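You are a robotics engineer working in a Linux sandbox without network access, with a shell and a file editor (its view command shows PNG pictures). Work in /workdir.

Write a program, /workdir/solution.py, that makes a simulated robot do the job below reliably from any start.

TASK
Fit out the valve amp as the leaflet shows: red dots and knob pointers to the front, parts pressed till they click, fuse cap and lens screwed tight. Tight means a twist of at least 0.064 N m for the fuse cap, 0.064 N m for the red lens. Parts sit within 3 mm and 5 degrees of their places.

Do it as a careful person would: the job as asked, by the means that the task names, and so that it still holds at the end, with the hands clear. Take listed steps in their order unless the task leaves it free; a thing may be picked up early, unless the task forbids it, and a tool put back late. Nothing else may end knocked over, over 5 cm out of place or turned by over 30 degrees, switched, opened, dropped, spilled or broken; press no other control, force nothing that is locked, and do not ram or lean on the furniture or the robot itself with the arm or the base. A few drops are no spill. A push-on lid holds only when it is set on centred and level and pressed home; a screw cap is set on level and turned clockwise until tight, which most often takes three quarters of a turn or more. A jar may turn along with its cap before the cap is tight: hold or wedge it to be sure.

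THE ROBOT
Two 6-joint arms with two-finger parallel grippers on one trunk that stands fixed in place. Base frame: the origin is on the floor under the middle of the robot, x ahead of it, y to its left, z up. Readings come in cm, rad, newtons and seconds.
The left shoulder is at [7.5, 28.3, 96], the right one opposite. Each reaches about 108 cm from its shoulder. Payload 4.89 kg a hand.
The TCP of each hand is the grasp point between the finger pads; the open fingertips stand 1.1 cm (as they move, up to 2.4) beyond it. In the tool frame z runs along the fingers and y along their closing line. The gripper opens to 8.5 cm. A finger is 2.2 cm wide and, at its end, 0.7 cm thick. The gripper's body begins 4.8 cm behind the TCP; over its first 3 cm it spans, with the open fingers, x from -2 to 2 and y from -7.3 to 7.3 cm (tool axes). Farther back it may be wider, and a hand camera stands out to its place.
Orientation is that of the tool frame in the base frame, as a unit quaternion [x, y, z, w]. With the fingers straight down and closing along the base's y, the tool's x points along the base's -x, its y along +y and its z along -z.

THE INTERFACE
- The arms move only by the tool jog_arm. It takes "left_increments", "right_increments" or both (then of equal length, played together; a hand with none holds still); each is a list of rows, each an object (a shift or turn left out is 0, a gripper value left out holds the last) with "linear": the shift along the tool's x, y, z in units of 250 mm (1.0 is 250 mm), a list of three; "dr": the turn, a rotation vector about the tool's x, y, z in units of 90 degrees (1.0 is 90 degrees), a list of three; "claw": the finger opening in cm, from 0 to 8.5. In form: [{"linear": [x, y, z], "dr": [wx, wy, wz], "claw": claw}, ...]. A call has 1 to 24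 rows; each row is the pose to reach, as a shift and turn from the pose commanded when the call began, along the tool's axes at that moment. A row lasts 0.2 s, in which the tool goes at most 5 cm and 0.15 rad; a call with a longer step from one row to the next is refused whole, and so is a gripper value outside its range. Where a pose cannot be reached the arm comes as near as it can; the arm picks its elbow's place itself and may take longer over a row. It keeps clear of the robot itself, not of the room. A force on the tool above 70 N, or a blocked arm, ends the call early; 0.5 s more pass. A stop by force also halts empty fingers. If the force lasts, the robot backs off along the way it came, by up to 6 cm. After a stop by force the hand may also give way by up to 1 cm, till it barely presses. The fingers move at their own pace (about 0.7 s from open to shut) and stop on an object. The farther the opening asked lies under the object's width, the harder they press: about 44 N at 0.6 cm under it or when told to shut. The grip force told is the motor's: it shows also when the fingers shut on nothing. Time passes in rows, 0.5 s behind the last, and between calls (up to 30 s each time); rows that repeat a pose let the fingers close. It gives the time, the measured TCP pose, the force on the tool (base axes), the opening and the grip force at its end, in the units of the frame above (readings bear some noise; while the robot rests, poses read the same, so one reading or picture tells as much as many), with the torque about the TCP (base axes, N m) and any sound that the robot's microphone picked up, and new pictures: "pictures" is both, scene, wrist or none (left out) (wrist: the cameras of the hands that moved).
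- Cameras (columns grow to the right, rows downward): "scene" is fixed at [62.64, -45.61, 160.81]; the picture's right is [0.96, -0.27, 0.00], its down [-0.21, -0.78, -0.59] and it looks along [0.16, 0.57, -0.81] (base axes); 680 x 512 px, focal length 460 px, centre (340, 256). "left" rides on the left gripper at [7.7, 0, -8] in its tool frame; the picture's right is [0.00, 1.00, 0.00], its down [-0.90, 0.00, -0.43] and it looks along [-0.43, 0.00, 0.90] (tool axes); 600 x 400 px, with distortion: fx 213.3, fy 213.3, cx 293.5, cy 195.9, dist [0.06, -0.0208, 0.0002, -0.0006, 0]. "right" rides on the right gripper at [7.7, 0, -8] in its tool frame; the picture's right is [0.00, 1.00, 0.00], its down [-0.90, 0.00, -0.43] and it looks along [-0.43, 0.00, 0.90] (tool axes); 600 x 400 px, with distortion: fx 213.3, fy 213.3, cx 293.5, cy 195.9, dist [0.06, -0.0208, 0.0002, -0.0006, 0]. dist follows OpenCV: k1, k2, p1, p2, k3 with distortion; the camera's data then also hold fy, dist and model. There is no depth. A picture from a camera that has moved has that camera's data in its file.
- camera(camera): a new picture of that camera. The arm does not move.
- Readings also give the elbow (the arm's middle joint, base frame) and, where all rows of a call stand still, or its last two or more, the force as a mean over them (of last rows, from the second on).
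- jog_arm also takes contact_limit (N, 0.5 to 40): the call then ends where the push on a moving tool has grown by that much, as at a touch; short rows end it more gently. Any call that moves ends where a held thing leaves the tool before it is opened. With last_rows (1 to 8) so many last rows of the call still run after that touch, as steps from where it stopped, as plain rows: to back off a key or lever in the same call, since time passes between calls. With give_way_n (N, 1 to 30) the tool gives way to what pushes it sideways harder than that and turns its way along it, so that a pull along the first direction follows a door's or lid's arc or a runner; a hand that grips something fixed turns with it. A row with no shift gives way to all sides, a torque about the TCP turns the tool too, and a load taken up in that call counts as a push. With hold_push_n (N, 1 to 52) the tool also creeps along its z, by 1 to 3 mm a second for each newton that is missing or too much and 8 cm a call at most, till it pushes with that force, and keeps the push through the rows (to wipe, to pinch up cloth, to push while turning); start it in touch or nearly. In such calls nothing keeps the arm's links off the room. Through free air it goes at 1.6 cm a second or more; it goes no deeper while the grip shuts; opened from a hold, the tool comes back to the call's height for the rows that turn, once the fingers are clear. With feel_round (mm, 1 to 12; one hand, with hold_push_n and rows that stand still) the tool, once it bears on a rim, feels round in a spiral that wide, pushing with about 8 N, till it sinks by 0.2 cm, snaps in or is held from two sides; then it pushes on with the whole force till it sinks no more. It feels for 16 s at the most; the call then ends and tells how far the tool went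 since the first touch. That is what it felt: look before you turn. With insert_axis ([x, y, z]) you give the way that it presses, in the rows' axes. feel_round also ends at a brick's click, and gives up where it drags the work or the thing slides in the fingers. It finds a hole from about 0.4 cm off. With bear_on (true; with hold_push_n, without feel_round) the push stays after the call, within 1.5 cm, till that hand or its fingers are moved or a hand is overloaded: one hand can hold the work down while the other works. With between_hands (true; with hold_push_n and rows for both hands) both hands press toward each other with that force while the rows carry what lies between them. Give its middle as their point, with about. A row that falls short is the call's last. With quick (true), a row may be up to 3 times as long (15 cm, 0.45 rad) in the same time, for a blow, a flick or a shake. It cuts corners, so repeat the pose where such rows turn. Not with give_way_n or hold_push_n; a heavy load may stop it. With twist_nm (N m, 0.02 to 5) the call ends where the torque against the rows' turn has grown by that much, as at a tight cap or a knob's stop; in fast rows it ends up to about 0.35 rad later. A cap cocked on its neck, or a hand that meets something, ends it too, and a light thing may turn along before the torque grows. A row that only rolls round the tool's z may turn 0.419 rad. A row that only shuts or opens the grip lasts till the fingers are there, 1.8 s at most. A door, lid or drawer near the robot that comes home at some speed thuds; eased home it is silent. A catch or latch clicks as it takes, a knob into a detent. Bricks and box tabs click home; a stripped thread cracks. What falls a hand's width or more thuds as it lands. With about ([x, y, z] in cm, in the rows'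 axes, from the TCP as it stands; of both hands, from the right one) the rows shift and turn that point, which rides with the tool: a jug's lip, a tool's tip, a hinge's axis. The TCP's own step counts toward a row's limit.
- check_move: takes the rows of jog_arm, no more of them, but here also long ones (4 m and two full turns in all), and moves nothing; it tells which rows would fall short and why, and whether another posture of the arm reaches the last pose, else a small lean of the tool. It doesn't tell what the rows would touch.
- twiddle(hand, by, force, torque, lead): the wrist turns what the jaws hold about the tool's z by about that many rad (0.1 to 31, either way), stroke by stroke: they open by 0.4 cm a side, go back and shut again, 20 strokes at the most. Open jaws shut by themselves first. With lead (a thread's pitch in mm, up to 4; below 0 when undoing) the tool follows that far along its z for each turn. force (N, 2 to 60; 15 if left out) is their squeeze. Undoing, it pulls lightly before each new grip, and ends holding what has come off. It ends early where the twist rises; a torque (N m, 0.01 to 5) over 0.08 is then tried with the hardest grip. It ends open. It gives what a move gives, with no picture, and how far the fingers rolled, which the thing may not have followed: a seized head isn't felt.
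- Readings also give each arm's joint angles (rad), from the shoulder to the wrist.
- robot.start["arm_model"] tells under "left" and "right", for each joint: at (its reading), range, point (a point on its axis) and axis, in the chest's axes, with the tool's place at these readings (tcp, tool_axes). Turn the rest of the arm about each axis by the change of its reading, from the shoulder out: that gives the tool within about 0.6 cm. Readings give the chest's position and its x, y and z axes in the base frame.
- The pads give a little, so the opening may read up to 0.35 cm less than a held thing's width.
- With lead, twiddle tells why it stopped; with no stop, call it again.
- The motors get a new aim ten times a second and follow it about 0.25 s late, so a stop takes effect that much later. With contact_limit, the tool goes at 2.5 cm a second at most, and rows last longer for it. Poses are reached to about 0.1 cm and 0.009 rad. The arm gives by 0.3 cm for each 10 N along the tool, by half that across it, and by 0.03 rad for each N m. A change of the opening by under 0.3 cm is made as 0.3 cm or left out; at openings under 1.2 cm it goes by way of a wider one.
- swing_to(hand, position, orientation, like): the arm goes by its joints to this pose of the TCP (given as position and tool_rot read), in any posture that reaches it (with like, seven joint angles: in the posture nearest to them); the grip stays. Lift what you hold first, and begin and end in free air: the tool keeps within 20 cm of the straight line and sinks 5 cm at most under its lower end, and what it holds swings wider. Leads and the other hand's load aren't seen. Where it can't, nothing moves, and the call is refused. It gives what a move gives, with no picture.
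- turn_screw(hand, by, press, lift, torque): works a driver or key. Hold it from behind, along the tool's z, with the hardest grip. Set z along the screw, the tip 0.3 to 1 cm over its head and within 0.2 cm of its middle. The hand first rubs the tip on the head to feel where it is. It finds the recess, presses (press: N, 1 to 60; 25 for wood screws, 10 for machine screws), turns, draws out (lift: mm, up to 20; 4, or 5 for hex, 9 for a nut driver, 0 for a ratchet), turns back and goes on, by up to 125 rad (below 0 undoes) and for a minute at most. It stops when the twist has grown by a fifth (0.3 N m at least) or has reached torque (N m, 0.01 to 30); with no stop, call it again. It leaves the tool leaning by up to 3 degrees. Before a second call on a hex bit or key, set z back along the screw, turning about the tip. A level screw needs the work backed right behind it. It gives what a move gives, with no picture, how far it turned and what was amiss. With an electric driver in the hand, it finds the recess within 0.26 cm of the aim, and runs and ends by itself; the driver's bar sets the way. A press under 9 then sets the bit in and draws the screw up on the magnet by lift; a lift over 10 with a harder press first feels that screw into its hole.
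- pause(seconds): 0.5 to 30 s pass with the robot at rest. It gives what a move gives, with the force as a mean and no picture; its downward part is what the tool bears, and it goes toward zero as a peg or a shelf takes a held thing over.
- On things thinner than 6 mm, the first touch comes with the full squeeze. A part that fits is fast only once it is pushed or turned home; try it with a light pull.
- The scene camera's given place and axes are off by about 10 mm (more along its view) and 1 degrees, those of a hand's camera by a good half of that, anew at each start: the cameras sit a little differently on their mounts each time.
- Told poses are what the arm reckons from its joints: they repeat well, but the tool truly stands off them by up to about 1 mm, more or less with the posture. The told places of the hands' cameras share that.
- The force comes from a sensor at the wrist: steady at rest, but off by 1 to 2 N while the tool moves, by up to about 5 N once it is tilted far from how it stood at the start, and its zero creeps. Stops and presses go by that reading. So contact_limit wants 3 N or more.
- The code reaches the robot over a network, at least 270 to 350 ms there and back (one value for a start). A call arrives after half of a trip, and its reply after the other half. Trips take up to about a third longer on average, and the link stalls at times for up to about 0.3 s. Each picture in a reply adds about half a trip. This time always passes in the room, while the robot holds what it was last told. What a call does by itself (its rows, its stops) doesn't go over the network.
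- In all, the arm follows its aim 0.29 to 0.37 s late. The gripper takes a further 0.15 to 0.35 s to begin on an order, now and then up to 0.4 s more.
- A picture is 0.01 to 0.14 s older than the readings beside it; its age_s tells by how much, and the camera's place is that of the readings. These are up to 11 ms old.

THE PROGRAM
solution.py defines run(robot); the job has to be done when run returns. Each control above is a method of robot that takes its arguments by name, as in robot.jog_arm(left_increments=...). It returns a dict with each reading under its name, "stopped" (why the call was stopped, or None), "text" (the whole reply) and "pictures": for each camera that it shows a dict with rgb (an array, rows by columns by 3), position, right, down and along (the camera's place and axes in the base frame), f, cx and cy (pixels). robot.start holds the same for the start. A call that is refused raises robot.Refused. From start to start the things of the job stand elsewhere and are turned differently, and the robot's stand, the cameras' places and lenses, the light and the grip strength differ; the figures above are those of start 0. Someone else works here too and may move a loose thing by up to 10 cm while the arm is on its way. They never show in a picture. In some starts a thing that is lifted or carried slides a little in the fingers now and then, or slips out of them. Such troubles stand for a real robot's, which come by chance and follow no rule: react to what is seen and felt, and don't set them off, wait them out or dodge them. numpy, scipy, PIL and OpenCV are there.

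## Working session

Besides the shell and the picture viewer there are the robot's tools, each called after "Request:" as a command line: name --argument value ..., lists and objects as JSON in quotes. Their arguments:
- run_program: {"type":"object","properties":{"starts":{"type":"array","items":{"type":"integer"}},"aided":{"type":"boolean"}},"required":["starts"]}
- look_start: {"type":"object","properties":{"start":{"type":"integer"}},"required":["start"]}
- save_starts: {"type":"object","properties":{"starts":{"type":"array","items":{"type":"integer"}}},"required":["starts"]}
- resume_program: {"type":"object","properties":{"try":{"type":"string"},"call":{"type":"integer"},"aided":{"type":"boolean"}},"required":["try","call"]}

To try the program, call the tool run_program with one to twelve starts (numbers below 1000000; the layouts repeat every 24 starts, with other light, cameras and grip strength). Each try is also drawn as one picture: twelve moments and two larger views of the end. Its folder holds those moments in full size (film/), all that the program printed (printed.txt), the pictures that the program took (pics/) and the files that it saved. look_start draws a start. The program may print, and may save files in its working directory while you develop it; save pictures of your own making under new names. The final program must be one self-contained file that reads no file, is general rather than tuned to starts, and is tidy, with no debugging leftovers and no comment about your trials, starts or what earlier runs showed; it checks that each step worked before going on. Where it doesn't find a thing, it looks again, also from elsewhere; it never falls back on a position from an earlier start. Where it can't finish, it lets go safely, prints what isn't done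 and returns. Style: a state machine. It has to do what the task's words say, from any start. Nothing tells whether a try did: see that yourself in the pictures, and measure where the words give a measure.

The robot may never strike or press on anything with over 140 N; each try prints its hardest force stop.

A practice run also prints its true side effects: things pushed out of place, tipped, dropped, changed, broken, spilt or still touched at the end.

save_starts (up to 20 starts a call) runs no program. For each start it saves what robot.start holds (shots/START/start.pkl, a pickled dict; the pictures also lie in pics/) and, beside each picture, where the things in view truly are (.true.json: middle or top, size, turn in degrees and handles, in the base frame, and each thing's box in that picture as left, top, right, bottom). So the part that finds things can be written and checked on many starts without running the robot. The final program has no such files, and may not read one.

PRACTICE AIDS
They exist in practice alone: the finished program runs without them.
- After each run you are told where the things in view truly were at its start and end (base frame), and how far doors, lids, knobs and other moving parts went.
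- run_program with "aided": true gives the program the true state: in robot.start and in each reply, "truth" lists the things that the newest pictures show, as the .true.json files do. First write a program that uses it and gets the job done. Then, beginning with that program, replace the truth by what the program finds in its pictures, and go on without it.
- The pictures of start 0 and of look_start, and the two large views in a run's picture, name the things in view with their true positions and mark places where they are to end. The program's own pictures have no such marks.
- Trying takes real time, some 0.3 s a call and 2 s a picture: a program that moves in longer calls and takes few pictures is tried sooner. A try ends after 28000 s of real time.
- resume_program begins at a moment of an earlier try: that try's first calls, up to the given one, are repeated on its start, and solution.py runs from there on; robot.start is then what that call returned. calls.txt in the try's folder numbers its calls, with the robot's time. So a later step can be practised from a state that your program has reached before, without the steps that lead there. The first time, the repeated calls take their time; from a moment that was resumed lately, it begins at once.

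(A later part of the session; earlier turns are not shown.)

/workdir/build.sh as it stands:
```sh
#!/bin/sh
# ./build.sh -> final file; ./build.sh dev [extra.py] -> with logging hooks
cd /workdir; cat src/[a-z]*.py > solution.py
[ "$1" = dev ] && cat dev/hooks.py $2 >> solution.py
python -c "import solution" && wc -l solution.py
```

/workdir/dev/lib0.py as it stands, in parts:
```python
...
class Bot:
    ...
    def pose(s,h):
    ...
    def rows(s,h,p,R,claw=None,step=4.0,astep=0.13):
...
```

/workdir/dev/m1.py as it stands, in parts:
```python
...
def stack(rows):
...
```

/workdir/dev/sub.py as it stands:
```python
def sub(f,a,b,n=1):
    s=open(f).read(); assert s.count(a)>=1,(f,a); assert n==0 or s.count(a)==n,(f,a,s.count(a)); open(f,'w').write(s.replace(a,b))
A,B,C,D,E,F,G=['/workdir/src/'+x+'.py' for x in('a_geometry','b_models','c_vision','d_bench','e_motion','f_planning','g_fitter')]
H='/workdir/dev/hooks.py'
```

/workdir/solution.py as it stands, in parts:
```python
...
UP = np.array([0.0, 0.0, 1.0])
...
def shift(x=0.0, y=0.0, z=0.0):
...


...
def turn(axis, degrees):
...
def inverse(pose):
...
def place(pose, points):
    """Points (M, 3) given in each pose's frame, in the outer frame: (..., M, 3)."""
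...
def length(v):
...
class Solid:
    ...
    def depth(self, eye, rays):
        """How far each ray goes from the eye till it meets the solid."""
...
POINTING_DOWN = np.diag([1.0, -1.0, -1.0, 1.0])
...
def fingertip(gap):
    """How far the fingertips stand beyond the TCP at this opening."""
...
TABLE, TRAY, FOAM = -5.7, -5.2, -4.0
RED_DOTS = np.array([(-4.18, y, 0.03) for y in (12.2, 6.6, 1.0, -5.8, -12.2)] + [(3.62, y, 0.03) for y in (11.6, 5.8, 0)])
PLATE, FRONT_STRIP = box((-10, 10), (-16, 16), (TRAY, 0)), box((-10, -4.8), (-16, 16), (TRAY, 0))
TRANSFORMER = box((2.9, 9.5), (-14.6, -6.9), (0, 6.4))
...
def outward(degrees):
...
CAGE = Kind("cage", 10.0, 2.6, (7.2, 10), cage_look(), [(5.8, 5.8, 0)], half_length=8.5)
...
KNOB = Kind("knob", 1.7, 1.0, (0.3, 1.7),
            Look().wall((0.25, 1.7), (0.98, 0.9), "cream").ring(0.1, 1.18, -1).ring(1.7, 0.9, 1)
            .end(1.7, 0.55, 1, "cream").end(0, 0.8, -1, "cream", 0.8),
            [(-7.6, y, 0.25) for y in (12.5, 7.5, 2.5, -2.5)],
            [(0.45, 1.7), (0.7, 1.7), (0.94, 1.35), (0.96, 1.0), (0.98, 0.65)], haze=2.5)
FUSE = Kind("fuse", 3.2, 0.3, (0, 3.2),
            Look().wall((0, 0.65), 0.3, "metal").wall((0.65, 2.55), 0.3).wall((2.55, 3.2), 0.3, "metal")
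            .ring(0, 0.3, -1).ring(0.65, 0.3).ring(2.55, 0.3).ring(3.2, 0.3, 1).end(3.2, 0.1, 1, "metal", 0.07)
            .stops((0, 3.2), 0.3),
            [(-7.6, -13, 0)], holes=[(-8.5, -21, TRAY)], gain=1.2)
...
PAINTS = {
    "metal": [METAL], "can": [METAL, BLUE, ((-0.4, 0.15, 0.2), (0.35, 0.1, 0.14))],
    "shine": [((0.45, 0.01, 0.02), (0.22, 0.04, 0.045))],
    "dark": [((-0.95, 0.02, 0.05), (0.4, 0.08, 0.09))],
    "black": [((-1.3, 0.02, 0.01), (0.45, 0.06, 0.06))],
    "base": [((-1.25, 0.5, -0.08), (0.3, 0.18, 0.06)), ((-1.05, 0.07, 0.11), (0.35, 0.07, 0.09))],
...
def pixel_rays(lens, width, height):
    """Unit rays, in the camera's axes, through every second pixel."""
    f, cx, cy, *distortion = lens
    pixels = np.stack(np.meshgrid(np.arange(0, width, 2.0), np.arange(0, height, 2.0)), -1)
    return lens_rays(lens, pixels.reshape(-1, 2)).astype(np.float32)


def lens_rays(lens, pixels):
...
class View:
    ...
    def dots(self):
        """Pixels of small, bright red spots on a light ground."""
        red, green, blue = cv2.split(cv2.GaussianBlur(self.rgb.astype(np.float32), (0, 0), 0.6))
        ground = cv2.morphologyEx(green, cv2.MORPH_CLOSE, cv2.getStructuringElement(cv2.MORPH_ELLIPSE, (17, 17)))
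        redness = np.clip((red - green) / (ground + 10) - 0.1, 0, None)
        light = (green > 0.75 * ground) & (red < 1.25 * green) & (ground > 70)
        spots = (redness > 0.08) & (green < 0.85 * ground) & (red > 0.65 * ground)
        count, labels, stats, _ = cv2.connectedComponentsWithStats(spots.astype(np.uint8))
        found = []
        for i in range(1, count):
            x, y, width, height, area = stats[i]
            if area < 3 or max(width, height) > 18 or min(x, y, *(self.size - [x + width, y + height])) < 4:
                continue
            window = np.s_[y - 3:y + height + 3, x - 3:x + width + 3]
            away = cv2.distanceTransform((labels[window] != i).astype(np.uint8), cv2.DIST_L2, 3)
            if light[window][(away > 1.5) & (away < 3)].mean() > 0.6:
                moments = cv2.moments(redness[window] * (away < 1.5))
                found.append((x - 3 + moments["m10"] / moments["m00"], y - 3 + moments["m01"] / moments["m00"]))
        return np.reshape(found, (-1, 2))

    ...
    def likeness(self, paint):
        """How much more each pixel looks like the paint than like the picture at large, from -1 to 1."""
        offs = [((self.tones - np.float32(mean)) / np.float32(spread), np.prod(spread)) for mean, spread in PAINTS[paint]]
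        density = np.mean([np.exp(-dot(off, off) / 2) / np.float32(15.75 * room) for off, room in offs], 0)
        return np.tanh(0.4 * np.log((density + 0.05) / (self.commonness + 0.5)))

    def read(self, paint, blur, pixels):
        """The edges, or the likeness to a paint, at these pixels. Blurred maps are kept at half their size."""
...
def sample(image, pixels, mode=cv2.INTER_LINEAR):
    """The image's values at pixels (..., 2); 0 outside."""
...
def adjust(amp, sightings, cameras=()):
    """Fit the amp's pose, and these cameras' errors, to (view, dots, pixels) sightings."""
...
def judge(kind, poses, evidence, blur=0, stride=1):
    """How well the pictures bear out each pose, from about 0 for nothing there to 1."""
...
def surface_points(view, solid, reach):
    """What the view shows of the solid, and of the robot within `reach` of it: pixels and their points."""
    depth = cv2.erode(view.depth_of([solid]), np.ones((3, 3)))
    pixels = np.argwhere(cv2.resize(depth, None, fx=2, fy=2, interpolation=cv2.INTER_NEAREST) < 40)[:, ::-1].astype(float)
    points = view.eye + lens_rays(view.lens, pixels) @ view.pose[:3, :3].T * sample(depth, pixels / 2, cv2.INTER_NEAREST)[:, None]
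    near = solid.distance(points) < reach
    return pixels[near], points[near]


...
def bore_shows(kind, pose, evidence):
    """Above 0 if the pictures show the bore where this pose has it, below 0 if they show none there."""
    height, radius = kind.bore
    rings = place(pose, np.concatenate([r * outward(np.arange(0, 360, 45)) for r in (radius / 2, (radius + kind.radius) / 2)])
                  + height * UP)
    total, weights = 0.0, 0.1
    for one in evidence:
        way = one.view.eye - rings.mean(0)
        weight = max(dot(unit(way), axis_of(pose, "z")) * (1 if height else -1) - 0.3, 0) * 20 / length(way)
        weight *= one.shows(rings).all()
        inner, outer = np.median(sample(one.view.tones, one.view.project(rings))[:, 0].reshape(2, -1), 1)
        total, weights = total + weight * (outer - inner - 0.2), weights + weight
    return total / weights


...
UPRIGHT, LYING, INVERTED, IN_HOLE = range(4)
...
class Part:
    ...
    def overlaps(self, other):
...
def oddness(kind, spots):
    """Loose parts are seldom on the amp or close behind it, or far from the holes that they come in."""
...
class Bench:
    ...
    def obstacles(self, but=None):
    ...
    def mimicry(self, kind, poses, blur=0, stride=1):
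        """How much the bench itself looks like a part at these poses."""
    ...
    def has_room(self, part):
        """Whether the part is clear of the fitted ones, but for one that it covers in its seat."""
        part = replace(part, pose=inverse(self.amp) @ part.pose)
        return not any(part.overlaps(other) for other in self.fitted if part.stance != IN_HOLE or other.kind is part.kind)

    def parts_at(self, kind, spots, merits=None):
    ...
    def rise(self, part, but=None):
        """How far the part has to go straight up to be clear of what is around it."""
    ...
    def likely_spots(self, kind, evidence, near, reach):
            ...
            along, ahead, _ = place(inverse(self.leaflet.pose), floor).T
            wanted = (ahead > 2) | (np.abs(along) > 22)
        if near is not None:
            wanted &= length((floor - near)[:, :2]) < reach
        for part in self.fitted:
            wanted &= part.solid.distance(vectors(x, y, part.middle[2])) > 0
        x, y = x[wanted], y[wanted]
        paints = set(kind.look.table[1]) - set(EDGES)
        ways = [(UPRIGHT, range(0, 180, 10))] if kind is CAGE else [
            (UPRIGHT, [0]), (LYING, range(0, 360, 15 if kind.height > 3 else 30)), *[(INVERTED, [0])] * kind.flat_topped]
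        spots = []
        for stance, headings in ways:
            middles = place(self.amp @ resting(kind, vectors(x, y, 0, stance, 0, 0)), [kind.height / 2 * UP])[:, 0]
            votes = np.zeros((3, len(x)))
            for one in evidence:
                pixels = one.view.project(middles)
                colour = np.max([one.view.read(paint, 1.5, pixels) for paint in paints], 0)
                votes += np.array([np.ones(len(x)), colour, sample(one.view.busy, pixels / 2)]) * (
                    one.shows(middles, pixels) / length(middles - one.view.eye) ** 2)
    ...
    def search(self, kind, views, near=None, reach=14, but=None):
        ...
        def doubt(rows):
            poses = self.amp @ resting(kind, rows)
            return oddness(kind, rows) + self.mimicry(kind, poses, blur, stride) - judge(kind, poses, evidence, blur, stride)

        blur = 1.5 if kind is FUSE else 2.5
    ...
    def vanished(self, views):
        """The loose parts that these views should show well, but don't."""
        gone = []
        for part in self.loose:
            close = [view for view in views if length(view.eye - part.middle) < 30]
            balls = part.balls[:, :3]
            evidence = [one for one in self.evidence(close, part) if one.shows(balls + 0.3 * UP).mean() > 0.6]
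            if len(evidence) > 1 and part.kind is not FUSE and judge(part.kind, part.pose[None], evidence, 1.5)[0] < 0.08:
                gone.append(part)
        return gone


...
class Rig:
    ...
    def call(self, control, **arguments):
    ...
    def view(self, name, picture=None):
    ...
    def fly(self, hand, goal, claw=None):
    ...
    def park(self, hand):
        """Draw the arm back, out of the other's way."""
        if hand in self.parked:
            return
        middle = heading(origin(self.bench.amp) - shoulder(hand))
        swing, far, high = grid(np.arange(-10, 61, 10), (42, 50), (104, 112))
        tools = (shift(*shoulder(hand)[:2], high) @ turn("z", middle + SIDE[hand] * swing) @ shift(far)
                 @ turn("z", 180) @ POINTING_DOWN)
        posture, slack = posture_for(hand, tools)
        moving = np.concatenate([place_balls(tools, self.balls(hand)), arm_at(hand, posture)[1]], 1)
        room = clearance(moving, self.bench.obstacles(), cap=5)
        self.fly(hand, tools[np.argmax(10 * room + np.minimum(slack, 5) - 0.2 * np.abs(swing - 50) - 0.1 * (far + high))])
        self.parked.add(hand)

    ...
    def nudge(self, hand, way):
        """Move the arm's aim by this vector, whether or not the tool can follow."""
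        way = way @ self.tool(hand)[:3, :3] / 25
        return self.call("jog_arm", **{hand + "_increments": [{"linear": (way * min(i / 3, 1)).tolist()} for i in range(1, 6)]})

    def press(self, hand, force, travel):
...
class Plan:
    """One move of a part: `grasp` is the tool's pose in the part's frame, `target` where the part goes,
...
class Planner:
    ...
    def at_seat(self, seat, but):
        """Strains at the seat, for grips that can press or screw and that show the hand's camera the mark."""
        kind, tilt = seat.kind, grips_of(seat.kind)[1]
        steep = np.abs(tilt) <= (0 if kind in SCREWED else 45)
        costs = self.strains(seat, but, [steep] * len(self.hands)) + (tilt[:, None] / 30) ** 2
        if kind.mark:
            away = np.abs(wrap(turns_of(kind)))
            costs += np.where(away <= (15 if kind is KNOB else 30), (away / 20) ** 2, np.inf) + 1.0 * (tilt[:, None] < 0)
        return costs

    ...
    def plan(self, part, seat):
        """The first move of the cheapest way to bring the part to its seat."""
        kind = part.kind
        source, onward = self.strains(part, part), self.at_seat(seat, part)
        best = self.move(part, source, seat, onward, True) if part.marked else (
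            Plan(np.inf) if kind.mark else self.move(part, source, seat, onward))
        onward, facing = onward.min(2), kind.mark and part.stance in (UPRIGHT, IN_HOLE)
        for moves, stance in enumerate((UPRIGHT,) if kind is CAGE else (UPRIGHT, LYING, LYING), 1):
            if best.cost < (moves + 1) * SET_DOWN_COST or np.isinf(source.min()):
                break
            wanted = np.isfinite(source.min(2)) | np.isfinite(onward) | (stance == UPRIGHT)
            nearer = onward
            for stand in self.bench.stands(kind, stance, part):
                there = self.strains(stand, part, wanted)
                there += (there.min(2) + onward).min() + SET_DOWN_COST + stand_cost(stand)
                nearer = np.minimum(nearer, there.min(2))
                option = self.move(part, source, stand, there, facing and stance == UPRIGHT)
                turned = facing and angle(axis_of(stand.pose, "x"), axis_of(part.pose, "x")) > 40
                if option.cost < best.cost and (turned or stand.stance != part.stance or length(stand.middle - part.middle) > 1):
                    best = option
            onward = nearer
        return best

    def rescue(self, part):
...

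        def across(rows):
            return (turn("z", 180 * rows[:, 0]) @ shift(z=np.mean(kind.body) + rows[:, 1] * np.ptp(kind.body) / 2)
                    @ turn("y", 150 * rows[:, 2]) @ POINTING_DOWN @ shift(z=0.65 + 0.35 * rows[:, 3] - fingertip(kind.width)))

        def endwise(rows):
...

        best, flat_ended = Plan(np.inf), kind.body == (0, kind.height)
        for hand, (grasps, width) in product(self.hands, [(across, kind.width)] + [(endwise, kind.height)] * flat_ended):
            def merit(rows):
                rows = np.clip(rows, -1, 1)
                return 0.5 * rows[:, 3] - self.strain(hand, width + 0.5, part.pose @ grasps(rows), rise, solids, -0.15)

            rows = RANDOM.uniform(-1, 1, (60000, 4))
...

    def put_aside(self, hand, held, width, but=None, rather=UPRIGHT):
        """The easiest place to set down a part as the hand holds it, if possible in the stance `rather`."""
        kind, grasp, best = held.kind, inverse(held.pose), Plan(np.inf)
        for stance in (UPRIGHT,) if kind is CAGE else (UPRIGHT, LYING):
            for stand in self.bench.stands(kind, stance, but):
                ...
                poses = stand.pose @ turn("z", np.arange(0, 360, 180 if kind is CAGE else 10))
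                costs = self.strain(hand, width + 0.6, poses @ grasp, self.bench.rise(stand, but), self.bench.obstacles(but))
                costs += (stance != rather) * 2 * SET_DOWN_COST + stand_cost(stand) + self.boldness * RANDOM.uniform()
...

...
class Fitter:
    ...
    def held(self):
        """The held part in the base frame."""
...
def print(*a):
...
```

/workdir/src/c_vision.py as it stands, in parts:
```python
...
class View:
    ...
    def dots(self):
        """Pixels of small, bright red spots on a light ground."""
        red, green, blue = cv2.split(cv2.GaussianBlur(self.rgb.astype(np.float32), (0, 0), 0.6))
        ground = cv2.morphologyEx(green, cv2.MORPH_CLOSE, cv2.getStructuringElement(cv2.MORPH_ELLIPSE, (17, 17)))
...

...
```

```bash
cd /workdir && cp -r src dev/src_030pre && python - <<'E'
exec(open('dev/sub.py').read())
sub(B,"haze=2.5)","haze=1.4)")
sub(B,"""RED_DOTS = np.array([(-4.18, y, 0.03) for y in (12.2, 6.6, 1.0, -5.8, -12.2)] + [(3.62, y, 0.03) for y in (11.6, 5.8, 0)])""",
"""RED_DOTS = np.array([(-4.18, y, 0.03) for y in (12.2, 6.6, 1.0, -5.8, -12.2)]
                    + [(3.62, y, 0.03) for y in (11.6, 5.8, 0)])""")
sub(C,"""        offs = [((self.tones - np.float32(mean)) / np.float32(spread), np.prod(spread)) for mean, spread in PAINTS[paint]]
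""","""        offs = [((self.tones - np.float32(mean)) / np.float32(spread), np.prod(spread))
                for mean, spread in PAINTS[paint]]
""")
sub(C,"""    pixels = np.argwhere(cv2.resize(depth, None, fx=2, fy=2, interpolation=cv2.INTER_NEAREST) < 40)[:, ::-1].astype(float)
    points = view.eye + lens_rays(view.lens, pixels) @ view.pose[:3, :3].T * sample(depth, pixels / 2, cv2.INTER_NEAREST)[:, None]
""","""    depth = cv2.resize(depth, None, fx=2, fy=2, interpolation=cv2.INTER_NEAREST)
    pixels = np.argwhere(depth < 40)[:, ::-1].astype(float)
    points = view.eye + lens_rays(view.lens, pixels) @ view.pose[:3, :3].T * depth[depth < 40][:, None]
""")
sub(C,"""    rings = place(pose, np.concatenate([r * outward(np.arange(0, 360, 45)) for r in (radius / 2, (radius + kind.radius) / 2)])
                  + height * UP)
""","""    ring = outward(np.arange(0, 360, 45))
    rings = place(pose, np.r_[radius / 2 * ring, (radius + kind.radius) / 2 * ring] + height * UP)
""")
sub(C,"""    f, cx, cy, *distortion = lens
    pixels = np.stack(np.meshgrid""","""    pixels = np.stack(np.meshgrid""")
sub(D,"""        return not any(part.overlaps(other) for other in self.fitted if part.stance != IN_HOLE or other.kind is part.kind)
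""","""        others = [other for other in self.fitted if part.stance != IN_HOLE or other.kind is part.kind]
        return not any(map(part.overlaps, others))
""")
sub(D,"""        ways = [(UPRIGHT, range(0, 180, 10))] if kind is CAGE else [
            (UPRIGHT, [0]), (LYING, range(0, 360, 15 if kind.height > 3 else 30)), *[(INVERTED, [0])] * kind.flat_topped]
""","""        ways = [(UPRIGHT, [0]), (LYING, range(0, 360, 15 if kind.height > 3 else 30))]
        ways = [(UPRIGHT, range(0, 180, 10))] if kind is CAGE else ways + [(INVERTED, [0])] * kind.flat_topped
""")
sub(D,"""            return oddness(kind, rows) + self.mimicry(kind, poses, blur, stride) - judge(kind, poses, evidence, blur, stride)
""","""            merits = judge(kind, poses, evidence, blur, stride)
            return oddness(kind, rows) + self.mimicry(kind, poses, blur, stride) - merits
""")
sub(D,"""        for part in self.loose:
            close = [view""","""        for part in (part for part in self.loose if part.kind is not FUSE):
            close = [view""")
sub(D,"if len(evidence) > 1 and part.kind is not FUSE and judge","if len(evidence) > 1 and judge")
sub(E,"""        self.fly(hand, tools[np.argmax(10 * room + np.minimum(slack, 5) - 0.2 * np.abs(swing - 50) - 0.1 * (far + high))])
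""","""        merits = 10 * room + np.minimum(slack, 5) - 0.2 * np.abs(swing - 50) - 0.1 * (far + high)
        self.fly(hand, tools[merits.argmax()])
""")
sub(E,"""        return self.call("jog_arm", **{hand + "_increments": [{"linear": (way * min(i / 3, 1)).tolist()} for i in range(1, 6)]})
""","""        rows = [{"linear": (way * min(row / 3, 1)).tolist()} for row in range(1, 6)]
        return self.call("jog_arm", **{hand + "_increments": rows})
""")
sub(F,"""            costs += np.where(away <= (15 if kind is KNOB else 30), (away / 20) ** 2, np.inf) + 1.0 * (tilt[:, None] < 0)
""","""            costs += np.where(away <= (15 if kind is KNOB else 30), (away / 20) ** 2, np.inf) + (tilt[:, None] < 0)
""")
sub(F,"""                if option.cost < best.cost and (turned or stand.stance != part.stance or length(stand.middle - part.middle) > 1):
""","""                elsewhere = stand.stance != part.stance or length(stand.middle - part.middle) > 1
                if option.cost < best.cost and (turned or elsewhere):
""")
sub(F,"""            return (turn("z", 180 * rows[:, 0]) @ shift(z=np.mean(kind.body) + rows[:, 1] * np.ptp(kind.body) / 2)
                    @ turn("y", 150 * rows[:, 2]) @ POINTING_DOWN @ shift(z=0.65 + 0.35 * rows[:, 3] - fingertip(kind.width)))
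""","""            height, bite = np.mean(kind.body) + rows[:, 1] * np.ptp(kind.body) / 2, 0.65 + 0.35 * rows[:, 3]
            return (turn("z", 180 * rows[:, 0]) @ shift(z=height) @ turn("y", 150 * rows[:, 2]) @ POINTING_DOWN
                    @ shift(z=bite - fingertip(kind.width)))
""")
sub(F,"""        best, flat_ended = Plan(np.inf), kind.body == (0, kind.height)
        for hand, (grasps, width) in product(self.hands, [(across, kind.width)] + [(endwise, kind.height)] * flat_ended):
""","""        best, flat_ended = Plan(np.inf), kind.body == (0, kind.height)
        ways = [(across, kind.width)] + [(endwise, kind.height)] * flat_ended
        for hand, (grasps, width) in product(self.hands, ways):
""")
sub(F,"""        kind, grasp, best = held.kind, inverse(held.pose), Plan(np.inf)
""","""        kind, grasp, solids, best = held.kind, inverse(held.pose), self.bench.obstacles(but), Plan(np.inf)
""")
sub(F,"self.bench.rise(stand, but), self.bench.obstacles(but))","self.bench.rise(stand, but), solids)")
E
awk 'length>120 {print FILENAME": "FNR": "length": "$0}' src/*.py; ./build.sh; python -m pyflakes solution.py 2>&1 | head
```

```text
src/g_fitter.py: 101: 121:                     bench.amp = adjust(bench.amp, sightings + found, [self.rig.cameras[name] for name in hands + [hand]])
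src/g_fitter.py: 331: 121:         return 0.96 * self.plan.width - 0.3 < self.rig.readings[self.hand + "_finger_gap"] < 1.04 * self.plan.width + 0.4
2364 solution.py
python3.13: No module named pyflakes
```

```bash
cd /workdir && python - <<'E'
exec(open('dev/sub.py').read())
sub(C,"""    depth = cv2.resize(depth, None, fx=2, fy=2, interpolation=cv2.INTER_NEAREST)
    pixels = np.argwhere(depth < 40)[:, ::-1].astype(float)
    points = view.eye + lens_rays(view.lens, pixels) @ view.pose[:3, :3].T * depth[depth < 40][:, None]
""","""    close = cv2.resize(depth, None, fx=2, fy=2, interpolation=cv2.INTER_NEAREST) < 40
    pixels = np.argwhere(close)[:, ::-1].astype(float)
    rays = lens_rays(view.lens, pixels) @ view.pose[:3, :3].T
    points = view.eye + rays * sample(depth, pixels / 2, cv2.INTER_NEAREST)[:, None]
""")
sub(G,"""            found = []
            for (point, way, distance), roll""","""            found, cameras = [], [self.rig.cameras[name] for name in hands + [hand]]
            for (point, way, distance), roll""")
sub(G,"adjust(bench.amp, sightings + found, [self.rig.cameras[name] for name in hands + [hand]])","adjust(bench.amp, sightings + found, cameras)")
sub(G,"""        return 0.96 * self.plan.width - 0.3 < self.rig.readings[self.hand + "_finger_gap"] < 1.04 * self.plan.width + 0.4
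""","""        gap = self.rig.readings[self.hand + "_finger_gap"]
        return 0.96 * self.plan.width - 0.3 < gap < 1.04 * self.plan.width + 0.4
""")
E
awk 'length>120 {print FILENAME": "FNR": "length": "$0}' src/*.py; ./build.sh
python - <<'E'
import ast,builtins,collections
src=open('/workdir/solution.py').read(); t=ast.parse(src)
names=collections.Counter()
for n in ast.walk(t):
    if isinstance(n,ast.Name) and isinstance(n.ctx,ast.Load): names[n.id]+=1
    if isinstance(n,ast.Attribute): names[n.attr]+=1
for n in ast.walk(t):
    if isinstance(n,(ast.FunctionDef,ast.ClassDef)) and not names[n.name] and not n.name.startswith('__'): print('unused def',n.name)
    if isinstance(n,ast.alias) and not names[(n.asname or n.name)]: print('unused import',n.name)
for n in t.body:
    if isinstance(n,ast.Assign):
        for m in ast.walk(n):
            if isinstance(m,ast.Name) and isinstance(m.ctx,ast.Store) and not names[m.id]: print('unused const',m.id)
for f in ast.walk(t):
    if isinstance(f,ast.FunctionDef):
        st={m.id for m in ast.walk(f) if isinstance(m,ast.Name) and isinstance(m.ctx,ast.Store)}|{a.arg for a in f.args.args}
        ld={m.id for m in ast.walk(f) if isinstance(m,ast.Name) and isinstance(m.ctx,ast.Load)}
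        u=st-ld-{'_','self'}
        if u: print(f.name,u)
E
export OMP_NUM_THREADS=1; timeout 500 python dev/plantest.py 0 2>&1 | tail -25
```

```text
2366 solution.py
dots {'blue'}
start25 51s 110MB>171MB cag l15 | cap l90(13)>L2,35>l45>H0,25>l0 | cap l60(12)>H0,32>l0 | sma l53(11)>H-8,28>l0 | shi r38(9) | shi r90(16)>L-10,-34>l38 | shi RESCUEr90>L-10,-34>l38 | kno l15 | kno r15
```

```bash
cd /workdir && python - <<'E'
exec(open('dev/sub.py').read())
sub(C,"red, green, blue = cv2.split(cv2.GaussianBlur(self.rgb.astype(np.float32), (0, 0), 0.6))","red, green, _ = cv2.split(cv2.GaussianBlur(self.rgb.astype(np.float32), (0, 0), 0.6))")
E
./build.sh dev
```

```text
2431 solution.py
```

Request:
run_program --starts '[148,149,152,153,154,156,157,160]'

```text
start 148: the program ran to its end; ended at 2189 s after 1120 calls; force stops 0; side effects: none; picture: runs/030_start148/film.png
truly, at the start (base frame, cm): mains fuse middle [68.0, -12.5, 76.1], turned -90.0 degrees; black power valve middle [83.5, 43.5, 79.2], turned -65.0 degrees; black power valve middle [83.5, 37.0, 79.2], turned -120.0 degrees; brown rectifier valve middle [83.5, 30.5, 79.2], turned -75.0 degrees; can capacitor middle [79.5, 52.8, 75.6], turned -161.0 degrees; can capacitor middle [63.7, 51.2, 75.6], turned -106.0 degrees; small valve middle [68.5, 43.0, 77.5], turned -70.0 degrees; valve shield middle [95.1, -17.5, 75.4], turned -28.0 degrees; small valve middle [68.5, 37.0, 77.5], turned -115.0 degrees; valve shield middle [83.6, -17.3, 75.9], turned 116.0 degrees; small valve middle [68.5, 31.0, 77.5], turned -60.0 degrees; valve shield middle [85.3, -22.3, 77.4], turned -90.0 degrees; cream knob middle [79.3, -11.5, 75.3], turned -60.0 degrees; cream knob middle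 [79.3, -16.9, 75.3], turned -130.0 degrees; cream knob middle [79.3, -22.3, 75.3], turned -105.0 degrees; cream knob middle [73.8, -11.5, 75.3], turned -40.0 degrees
truly, at the end (base frame, cm): mains fuse middle [68.9, -4.4, 81.3], turned 60.0 degrees; black power valve middle [82.4, 20.1, 84.3], turned -92.0 degrees; black power valve middle [82.3, 14.3, 84.3], turned -91.0 degrees; brown rectifier valve middle [82.3, 8.5, 84.3], turned -90.0 degrees; can capacitor middle [74.5, -3.6, 83.3], turned -91.0 degrees; can capacitor middle [74.5, 2.8, 83.3], turned -91.0 degrees; small valve middle [74.6, 20.8, 82.6], turned -92.0 degrees; valve shield middle [74.5, 9.6, 82.8], turned 165.0 degrees; small valve middle [74.5, 9.6, 82.6], turned -91.0 degrees; valve shield middle [74.5, 15.2, 82.8], turned -170.0 degrees; small valve middle [74.5, 15.2, 82.6], turned -91.0 degrees; valve shield middle [74.6, 20.8, 82.8], turned 0.0 degrees; cream knob middle [68.9, 6.1, 80.8], turned -90.0 degrees; cream knob middle [68.9, 16.1, 80.8], turned -89.0 degrees; cream knob middle [69.0, 21.1, 80.8], turned -91.0 degrees; cream knob middle [68.9, 11.1, 80.8], turned -91.0 degrees
172 the power valve has slid in the fingers
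225 the power valve has slid in the fingers
350 the cage has slid in the fingers
1058 enter: the shield catches on something
1074 enter: the shield catches on something
1092 enter: the shield catches on something
END notes 6 fitted 19 t 2188.4 cpu157 MB 410

start 149: the program ran to its end; ended at 2135 s after 1033 calls; force stops 0; side effects: none; picture: runs/030_start149/film.png
truly, at the start (base frame, cm): mains fuse middle [68.0, -2.5, 76.1], turned -90.0 degrees; black power valve middle [83.5, 53.5, 79.2], turned -65.0 degrees; black power valve middle [83.5, 47.0, 79.2], turned -120.0 degrees; brown rectifier valve middle [83.5, 40.5, 79.2], turned -75.0 degrees; can capacitor middle [70.3, 62.1, 75.6], turned -8.0 degrees; can capacitor middle [81.8, 63.7, 75.6], turned 167.0 degrees; small valve middle [68.5, 53.0, 77.5], turned -70.0 degrees; valve shield middle [85.3, -1.5, 77.4], turned -90.0 degrees; small valve middle [68.5, 47.0, 77.5], turned -115.0 degrees; valve shield middle [67.3, -11.4, 75.9], turned -156.0 degrees; small valve middle [68.5, 41.0, 77.5], turned -60.0 degrees; valve shield middle [68.9, -6.0, 75.9], turned 4.0 degrees; cream knob middle [79.3, -1.5, 75.3], turned -60.0 degrees; cream knob middle [79.3, -6.9, 75.3], turned -130.0 degrees; cream knob middle [79.3, -12.3, 75.3], turned -105.0 degrees; cream knob middle [73.8, -1.5, 75.3], turned -40.0 degrees
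truly, at the end (base frame, cm): mains fuse middle [68.9, 5.5, 81.3], turned -44.0 degrees; black power valve middle [82.3, 24.3, 84.3], turned -90.0 degrees; black power valve middle [82.4, 30.1, 84.3], turned -90.0 degrees; brown rectifier valve middle [82.3, 18.5, 84.3], turned -91.0 degrees; can capacitor middle [74.5, 12.7, 83.3], turned -91.0 degrees; can capacitor middle [74.5, 6.3, 83.3], turned -90.0 degrees; valve shield middle [74.5, 25.1, 82.8], turned -60.0 degrees; valve shield middle [74.6, 30.7, 82.8], turned -166.0 degrees; valve shield middle [74.5, 19.5, 82.8], turned -118.0 degrees; cream knob middle [68.9, 16.0, 80.8], turned -90.0 degrees; cream knob middle [68.9, 26.0, 80.8], turned -89.0 degrees; cream knob middle [69.0, 31.0, 80.8], turned -90.0 degrees; cream knob middle [68.9, 21.0, 80.8], turned -90.0 degrees; fuse cap middle [68.9, 5.5, 82.2], turned 75.0 degrees; red lens middle [68.9, 10.9, 80.8], turned 32.0 degrees; valve guard middle [82.3, 24.3, 84.7], turned -90.0 degrees
END notes 0 fitted 19 t 2134.9 cpu126 MB 383

start 152: the program ran to its end; ended at 2575 s after 1190 calls; force stops 0; side effects: none; picture: runs/030_start152/film.png
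truly, at the start (base frame, cm): mains fuse middle [73.0, -7.5, 76.1], turned -90.0 degrees; black power valve middle [88.5, 48.5, 79.2], turned -65.0 degrees; black power valve middle [88.5, 42.0, 79.2], turned -120.0 degrees; brown rectifier valve middle [88.5, 35.5, 79.2], turned -75.0 degrees; can capacitor middle [81.3, 58.8, 75.6], turned 13.0 degrees; can capacitor middle [69.6, 57.7, 75.6], turned 83.0 degrees; small valve middle [73.5, 48.0, 77.5], turned -70.0 degrees; valve shield middle [97.9, -19.1, 75.4], turned 25.0 degrees; small valve middle [73.5, 42.0, 77.5], turned -115.0 degrees; valve shield middle [89.8, -8.8, 75.9], turned -3.0 degrees; small valve middle [73.5, 36.0, 77.5], turned -60.0 degrees; valve shield middle [73.1, -15.0, 75.9], turned 172.0 degrees; cream knob middle [85.4, -7.4, 75.3], turned 87.0 degrees; cream knob middle [84.3, -11.9, 75.3], turned -130.0 degrees; cream knob middle [84.3, -17.3, 75.3], turned -105.0 degrees; cream knob middle [78.8, -6.5, 75.3], turned -40.0 degrees
truly, at the end (base frame, cm): mains fuse middle [73.9, 0.5, 81.3], turned -75.0 degrees; black power valve middle [87.4, 19.3, 84.3], turned -91.0 degrees; black power valve middle [87.4, 25.1, 84.3], turned -91.0 degrees; can capacitor middle [79.6, 7.7, 83.3], turned -90.0 degrees; can capacitor middle [79.6, 1.3, 83.3], turned -91.0 degrees; valve shield middle [79.6, 14.5, 82.8], turned -165.0 degrees; valve shield middle [79.6, 20.1, 82.8], turned -165.0 degrees; valve shield middle [79.6, 25.7, 82.8], turned -135.0 degrees; cream knob middle [74.0, 11.0, 80.8], turned -91.0 degrees; cream knob middle [74.0, 16.0, 80.8], turned -90.0 degrees; cream knob middle [74.0, 26.0, 80.8], turned -90.0 degrees; cream knob middle [74.0, 21.0, 80.8], turned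 -91.0 degrees; fuse cap middle [74.0, 0.5, 82.2], turned 78.0 degrees; red lens middle [74.0, 5.9, 80.8], turned -61.0 degrees; valve guard middle [87.4, 19.3, 84.7], turned -90.0 degrees
617 press_on_top: the capacitor does not click home
2256 enter: the lens catches on something
END notes 2 fitted 19 t 2574.8 cpu133 MB 406

start 153: the program ran to its end; ended at 2093 s after 1032 calls; force stops 0; side effects: none; picture: runs/030_start153/film.png
truly, at the start (base frame, cm): mains fuse middle [68.0, -7.5, 76.1], turned -90.0 degrees; black power valve middle [83.5, 48.5, 79.2], turned -65.0 degrees; black power valve middle [83.5, 42.0, 79.2], turned -120.0 degrees; brown rectifier valve middle [83.5, 35.5, 79.2], turned -75.0 degrees; can capacitor middle [70.9, 56.6, 75.6], turned 157.0 degrees; can capacitor middle [62.1, 41.0, 75.6], turned 178.0 degrees; small valve middle [68.5, 48.0, 77.5], turned -70.0 degrees; valve shield middle [86.2, -10.0, 75.9], turned 106.0 degrees; small valve middle [68.5, 42.0, 77.5], turned -115.0 degrees; valve shield middle [92.1, -22.7, 75.4], turned -89.0 degrees; small valve middle [68.5, 36.0, 77.5], turned -60.0 degrees; valve shield middle [95.4, -13.8, 75.4], turned -120.0 degrees; cream knob middle [79.3, -6.5, 75.3], turned -60.0 degrees; cream knob middle [79.3, -11.9, 75.3], turned -130.0 degrees; cream knob middle [79.3, -17.3, 75.3], turned -105.0 degrees; cream knob middle [73.8, -6.5, 75.3], turned -40.0 degrees
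truly, at the end (base frame, cm): black power valve middle [82.3, 19.3, 84.3], turned -90.0 degrees; black power valve middle [82.4, 25.1, 84.3], turned -90.0 degrees; brown rectifier valve middle [82.3, 13.5, 84.3], turned -90.0 degrees; can capacitor middle [74.5, 7.7, 83.3], turned -90.0 degrees; can capacitor middle [74.5, 1.3, 83.3], turned -90.0 degrees; valve shield middle [74.6, 25.7, 82.8], turned 149.0 degrees; valve shield middle [74.5, 14.5, 82.8], turned 179.0 degrees; valve shield middle [74.5, 20.1, 82.8], turned -135.0 degrees; cream knob middle [68.9, 11.0, 80.8], turned -89.0 degrees; cream knob middle [68.9, 21.0, 80.8], turned -90.0 degrees; cream knob middle [69.0, 26.0, 80.8], turned -90.0 degrees; cream knob middle [68.9, 16.0, 80.8], turned -90.0 degrees; fuse cap middle [68.9, 0.5, 82.2], turned 34.0 degrees; red lens middle [68.9, 5.9, 80.8], turned 48.0 degrees; valve guard middle [82.3, 19.3, 84.7], turned -90.0 degrees; orange polishing cloth middle [77.7, -57.1, 75.5], its own corners [[78.1, -43.6, 75.5], [75.4, -54.1, 74.1], [85.7, -63.8, 74.1], [70.7, -58.6, 74.1]], 31% lying open
896 the shield is no longer where it was
END notes 1 fitted 19 t 2092.6 cpu127 MB 426

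start 154: the program ran to its end; ended at 2166 s after 1039 calls; force stops 0; side effects: none; picture: runs/030_start154/film.png
truly, at the start (base frame, cm): black power valve middle [83.5, 43.5, 79.2], turned -65.0 degrees; black power valve middle [83.5, 37.0, 79.2], turned -120.0 degrees; brown rectifier valve middle [83.5, 30.5, 79.2], turned -75.0 degrees; can capacitor middle [79.4, 53.9, 75.6], turned 164.0 degrees; can capacitor middle [76.5, 33.5, 78.2], turned -55.0 degrees; small valve middle [68.5, 43.0, 77.5], turned -70.0 degrees; valve shield middle [85.4, -14.8, 75.9], turned 2.0 degrees; small valve middle [68.5, 37.0, 77.5], turned -115.0 degrees; valve shield middle [94.9, -17.7, 75.4], turned -54.0 degrees; small valve middle [68.5, 31.0, 77.5], turned -60.0 degrees; valve shield middle [68.9, -21.5, 75.9], turned -32.0 degrees; cream knob middle [79.3, -11.5, 75.3], turned -60.0 degrees; cream knob middle [79.3, -16.9, 75.3], turned -130.0 degrees; cream knob middle [79.3, -22.3, 75.3], turned -105.0 degrees; cream knob middle [73.8, -11.5, 75.3], turned -40.0 degrees; fuse cap middle [73.5, -16.9, 75.6], turned -90.0 degrees
truly, at the end (base frame, cm): black power valve middle [82.3, 20.1, 84.3], turned -91.0 degrees; black power valve middle [82.3, 14.3, 84.3], turned -92.0 degrees; brown rectifier valve middle [82.3, 8.5, 84.3], turned -90.0 degrees; can capacitor middle [74.5, -3.6, 83.3], turned -91.0 degrees; can capacitor middle [74.5, 2.8, 83.3], turned -91.0 degrees; small valve middle [74.5, 9.6, 82.6], turned -91.0 degrees; valve shield middle [74.5, 15.2, 82.8], turned 135.0 degrees; small valve middle [74.5, 15.2, 82.6], turned -91.0 degrees; valve shield middle [74.5, 9.6, 82.8], turned 165.0 degrees; small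 valve middle [74.5, 20.8, 82.6], turned -91.0 degrees; valve shield middle [74.5, 20.8, 82.8], turned 137.0 degrees; cream knob middle [68.9, 6.1, 80.8], turned -90.0 degrees; cream knob middle [68.9, 16.1, 80.8], turned -89.0 degrees; cream knob middle [68.9, 21.1, 80.8], turned -90.0 degrees; cream knob middle [68.9, 11.1, 80.8], turned -90.0 degrees; fuse cap middle [68.9, -4.4, 82.2], turned 32.0 degrees
END notes 0 fitted 19 t 2166.0 cpu121 MB 407

start 156: the program ran to its end; ended at 1975 s after 937 calls; force stops 0; side effects: none; picture: runs/030_start156/film.png
truly, at the start (base frame, cm): mains fuse middle [68.0, -12.5, 76.1], turned -90.0 degrees; black power valve middle [83.5, 43.5, 79.2], turned -65.0 degrees; black power valve middle [83.5, 37.0, 79.2], turned -120.0 degrees; brown rectifier valve middle [83.5, 30.5, 79.2], turned -75.0 degrees; can capacitor middle [73.1, 51.7, 75.6], turned -174.0 degrees; can capacitor middle [76.5, 33.5, 78.2], turned -55.0 degrees; small valve middle [68.5, 43.0, 77.5], turned -70.0 degrees; valve shield middle [69.1, -17.4, 75.9], turned 62.0 degrees; small valve middle [68.5, 37.0, 77.5], turned -115.0 degrees; valve shield middle [85.3, -13.2, 75.9], turned -153.0 degrees; small valve middle [68.5, 31.0, 77.5], turned -60.0 degrees; valve shield middle [94.1, -19.6, 75.4], turned 22.0 degrees; cream knob middle [79.3, -11.5, 75.3], turned -60.0 degrees; cream knob middle [79.3, -16.9, 75.3], turned -130.0 degrees; cream knob middle [79.3, -22.3, 75.3], turned -105.0 degrees; cream knob middle [73.8, -11.5, 75.3], turned -40.0 degrees
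truly, at the end (base frame, cm): black power valve middle [82.4, 20.1, 84.3], turned -90.0 degrees; black power valve middle [82.4, 14.3, 84.3], turned -89.0 degrees; brown rectifier valve middle [82.3, 8.5, 84.3], turned -89.0 degrees; can capacitor middle [74.5, -3.7, 83.3], turned -88.0 degrees; can capacitor middle [74.5, 2.7, 83.3], turned -89.0 degrees; valve shield middle [74.6, 20.7, 82.8], turned 145.0 degrees; valve shield middle [74.6, 15.1, 82.8], turned -106.0 degrees; valve shield middle [74.5, 9.5, 82.8], turned 165.0 degrees; cream knob middle [68.9, 6.0, 80.8], turned -89.0 degrees; cream knob middle [69.0, 16.0, 80.8], turned -90.0 degrees; cream knob middle [68.9, 11.0, 80.8], turned -88.0 degrees; cream knob middle [69.0, 21.0, 80.8], turned -89.0 degrees; fuse cap middle [68.9, -4.5, 82.2], turned -6.0 degrees; red lens middle [68.9, 0.9, 80.8], turned 35.0 degrees; valve guard middle [82.4, 14.3, 84.7], turned -90.0 degrees; orange polishing cloth middle [76.8, -62.3, 75.9], its own corners [[74.4, -50.9, 74.1], [75.7, -59.6, 74.1], [85.7, -68.8, 74.1], [70.7, -63.5, 74.1]], 29% lying open
END notes 0 fitted 19 t 1975.0 cpu132 MB 402

start 157: the program ran to its end; ended at 2316 s after 1119 calls; force stops 0; side effects: none; picture: runs/030_start157/film.png
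truly, at the start (base frame, cm): mains fuse middle [73.0, -12.5, 76.1], turned -90.0 degrees; black power valve middle [88.5, 43.5, 79.2], turned -65.0 degrees; black power valve middle [88.5, 37.0, 79.2], turned -120.0 degrees; brown rectifier valve middle [88.5, 30.5, 79.2], turned -75.0 degrees; can capacitor middle [86.5, 51.1, 75.6], turned -20.0 degrees; can capacitor middle [66.6, 32.2, 75.6], turned 71.0 degrees; small valve middle [73.5, 43.0, 77.5], turned -70.0 degrees; valve shield middle [71.4, -21.8, 75.9], turned -106.0 degrees; small valve middle [73.5, 37.0, 77.5], turned -115.0 degrees; valve shield middle [98.5, -21.4, 75.4], turned 137.0 degrees; small valve middle [73.5, 31.0, 77.5], turned -60.0 degrees; valve shield middle [96.4, -13.2, 75.4], turned -81.0 degrees; cream knob middle [84.3, -11.5, 75.3], turned -60.0 degrees; cream knob middle [84.3, -16.9, 75.3], turned -130.0 degrees; cream knob middle [84.3, -22.3, 75.3], turned -105.0 degrees; cream knob middle [78.8, -11.5, 75.3], turned -40.0 degrees
truly, at the end (base frame, cm): mains fuse middle [74.0, -4.5, 81.3], turned -45.0 degrees; black power valve middle [87.4, 20.0, 84.3], turned -89.0 degrees; black power valve middle [87.4, 14.2, 84.3], turned -90.0 degrees; brown rectifier valve middle [87.4, 8.4, 84.3], turned -89.0 degrees; can capacitor middle [79.5, -3.8, 83.3], turned -89.0 degrees; can capacitor middle [79.6, 2.6, 83.3], turned -89.0 degrees; small valve middle [79.6, 9.4, 82.6], turned -89.0 degrees; valve shield middle [79.6, 20.6, 82.8], turned -146.0 degrees; small valve middle [79.6, 15.0, 82.6], turned -89.0 degrees; valve shield middle [79.6, 15.0, 82.8], turned -150.0 degrees; small valve middle [79.6, 20.6, 82.6], turned -90.0 degrees; valve shield middle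 [79.6, 9.4, 82.8], turned -170.0 degrees; cream knob middle [74.0, 6.0, 80.8], turned -89.0 degrees; cream knob middle [74.0, 16.0, 80.8], turned -90.0 degrees; cream knob middle [74.0, 21.0, 80.8], turned -91.0 degrees; cream knob middle [74.0, 11.0, 80.8], turned -89.0 degrees
END notes 0 fitted 19 t 2315.9 cpu116 MB 462

start 160: the program ran to its end; ended at 2409 s after 1129 calls; force stops 0; side effects: none; picture: runs/030_start160/film.png
truly, at the start (base frame, cm): mains fuse middle [35.7, -60.5, 76.1], turned -135.0 degrees; black power valve middle [86.3, -31.8, 79.2], turned -110.0 degrees; black power valve middle [81.7, -36.4, 79.2], turned -165.0 degrees; brown rectifier valve middle [77.1, -41.0, 79.2], turned -120.0 degrees; can capacitor middle [90.4, -22.1, 75.6], turned -45.0 degrees; can capacitor middle [89.0, -14.3, 75.6], turned -135.0 degrees; small valve middle [75.3, -21.6, 77.5], turned -115.0 degrees; valve shield middle [46.0, -75.0, 75.9], turned 52.0 degrees; small valve middle [71.1, -25.8, 77.5], turned -160.0 degrees; valve shield middle [48.8, -83.0, 75.4], turned 21.0 degrees; small valve middle [66.8, -30.1, 77.5], turned -105.0 degrees; valve shield middle [40.9, -89.7, 75.4], turned -115.0 degrees; cream knob middle [44.4, -67.7, 75.3], turned -105.0 degrees; cream knob middle [40.6, -71.6, 75.3], turned -175.0 degrees; cream knob middle [36.8, -75.4, 75.3], turned -150.0 degrees; cream knob middle [40.5, -63.9, 75.3], turned -85.0 degrees
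truly, at the end (base frame, cm): black power valve middle [64.8, -51.6, 84.3], turned -133.0 degrees; black power valve middle [68.9, -47.5, 84.3], turned -136.0 degrees; brown rectifier valve middle [60.7, -55.7, 84.3], turned -134.0 degrees; can capacitor middle [51.1, -54.3, 83.3], turned -135.0 degrees; can capacitor middle [46.6, -58.8, 83.3], turned -136.0 degrees; small valve middle [63.8, -41.6, 82.6], turned -136.0 degrees; valve shield middle [55.9, -49.5, 82.8], turned -120.0 degrees; small valve middle [55.9, -49.5, 82.6], turned -136.0 degrees; valve shield middle [63.8, -41.6, 82.8], turned 133.0 degrees; small valve middle [59.8, -45.5, 82.6], turned -137.0 degrees; valve shield middle [59.8, -45.5, 82.8], turned 75.0 degrees; cream knob middle [49.4, -48.0, 80.8], turned -136.0 degrees; cream knob middle [60.0, -37.4, 80.8], turned -136.0 degrees; cream knob middle [56.5, -40.9, 80.8], turned -137.0 degrees; cream knob middle [53.0, -44.5, 80.8], turned -136.0 degrees; fuse cap middle [42.0, -55.4, 82.2], turned -7.0 degrees
708 the capacitor has slid in the fingers
890 line_up: the mark on the small valve does not show at its place
END notes 2 fitted 19 t 2408.8 cpu139 MB 455
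```

```bash
cd /workdir; cat dev/brief.sh; dev/brief.sh runs/030_start148 1020 1260 | cut -c1-170; echo ----; dev/brief.sh runs/030_start152 540 720 | cut -c1-190; echo; dev/brief.sh runs/030_start152 2210 2580 | cut -c1-170
```

```text
#!/bin/sh
# brief.sh run from to
awk -v a=${2:-0} -v b=${3:-99999} '$1>=a && $1<=b' /workdir/runs/$1/log.txt | grep -v "stroke\|tighten\|stock\|  amp \|rolls\| mark \|  held \|call 0.06" | sed 's/the force on the tool change//; s/  */ /g; s/ERR/E/; s/\[ /[/g' | cut -c1-${W:-105}
----
awk: fatal: cannot open file `/workdir/runs/runs/030_start148/log.txt' for reading: No such file or directory
awk: fatal: cannot open file `/workdir/runs/runs/030_start152/log.txt' for reading: No such file or directory
awk: fatal: cannot open file `/workdir/runs/runs/030_start152/log.txt' for reading: No such file or directory
```

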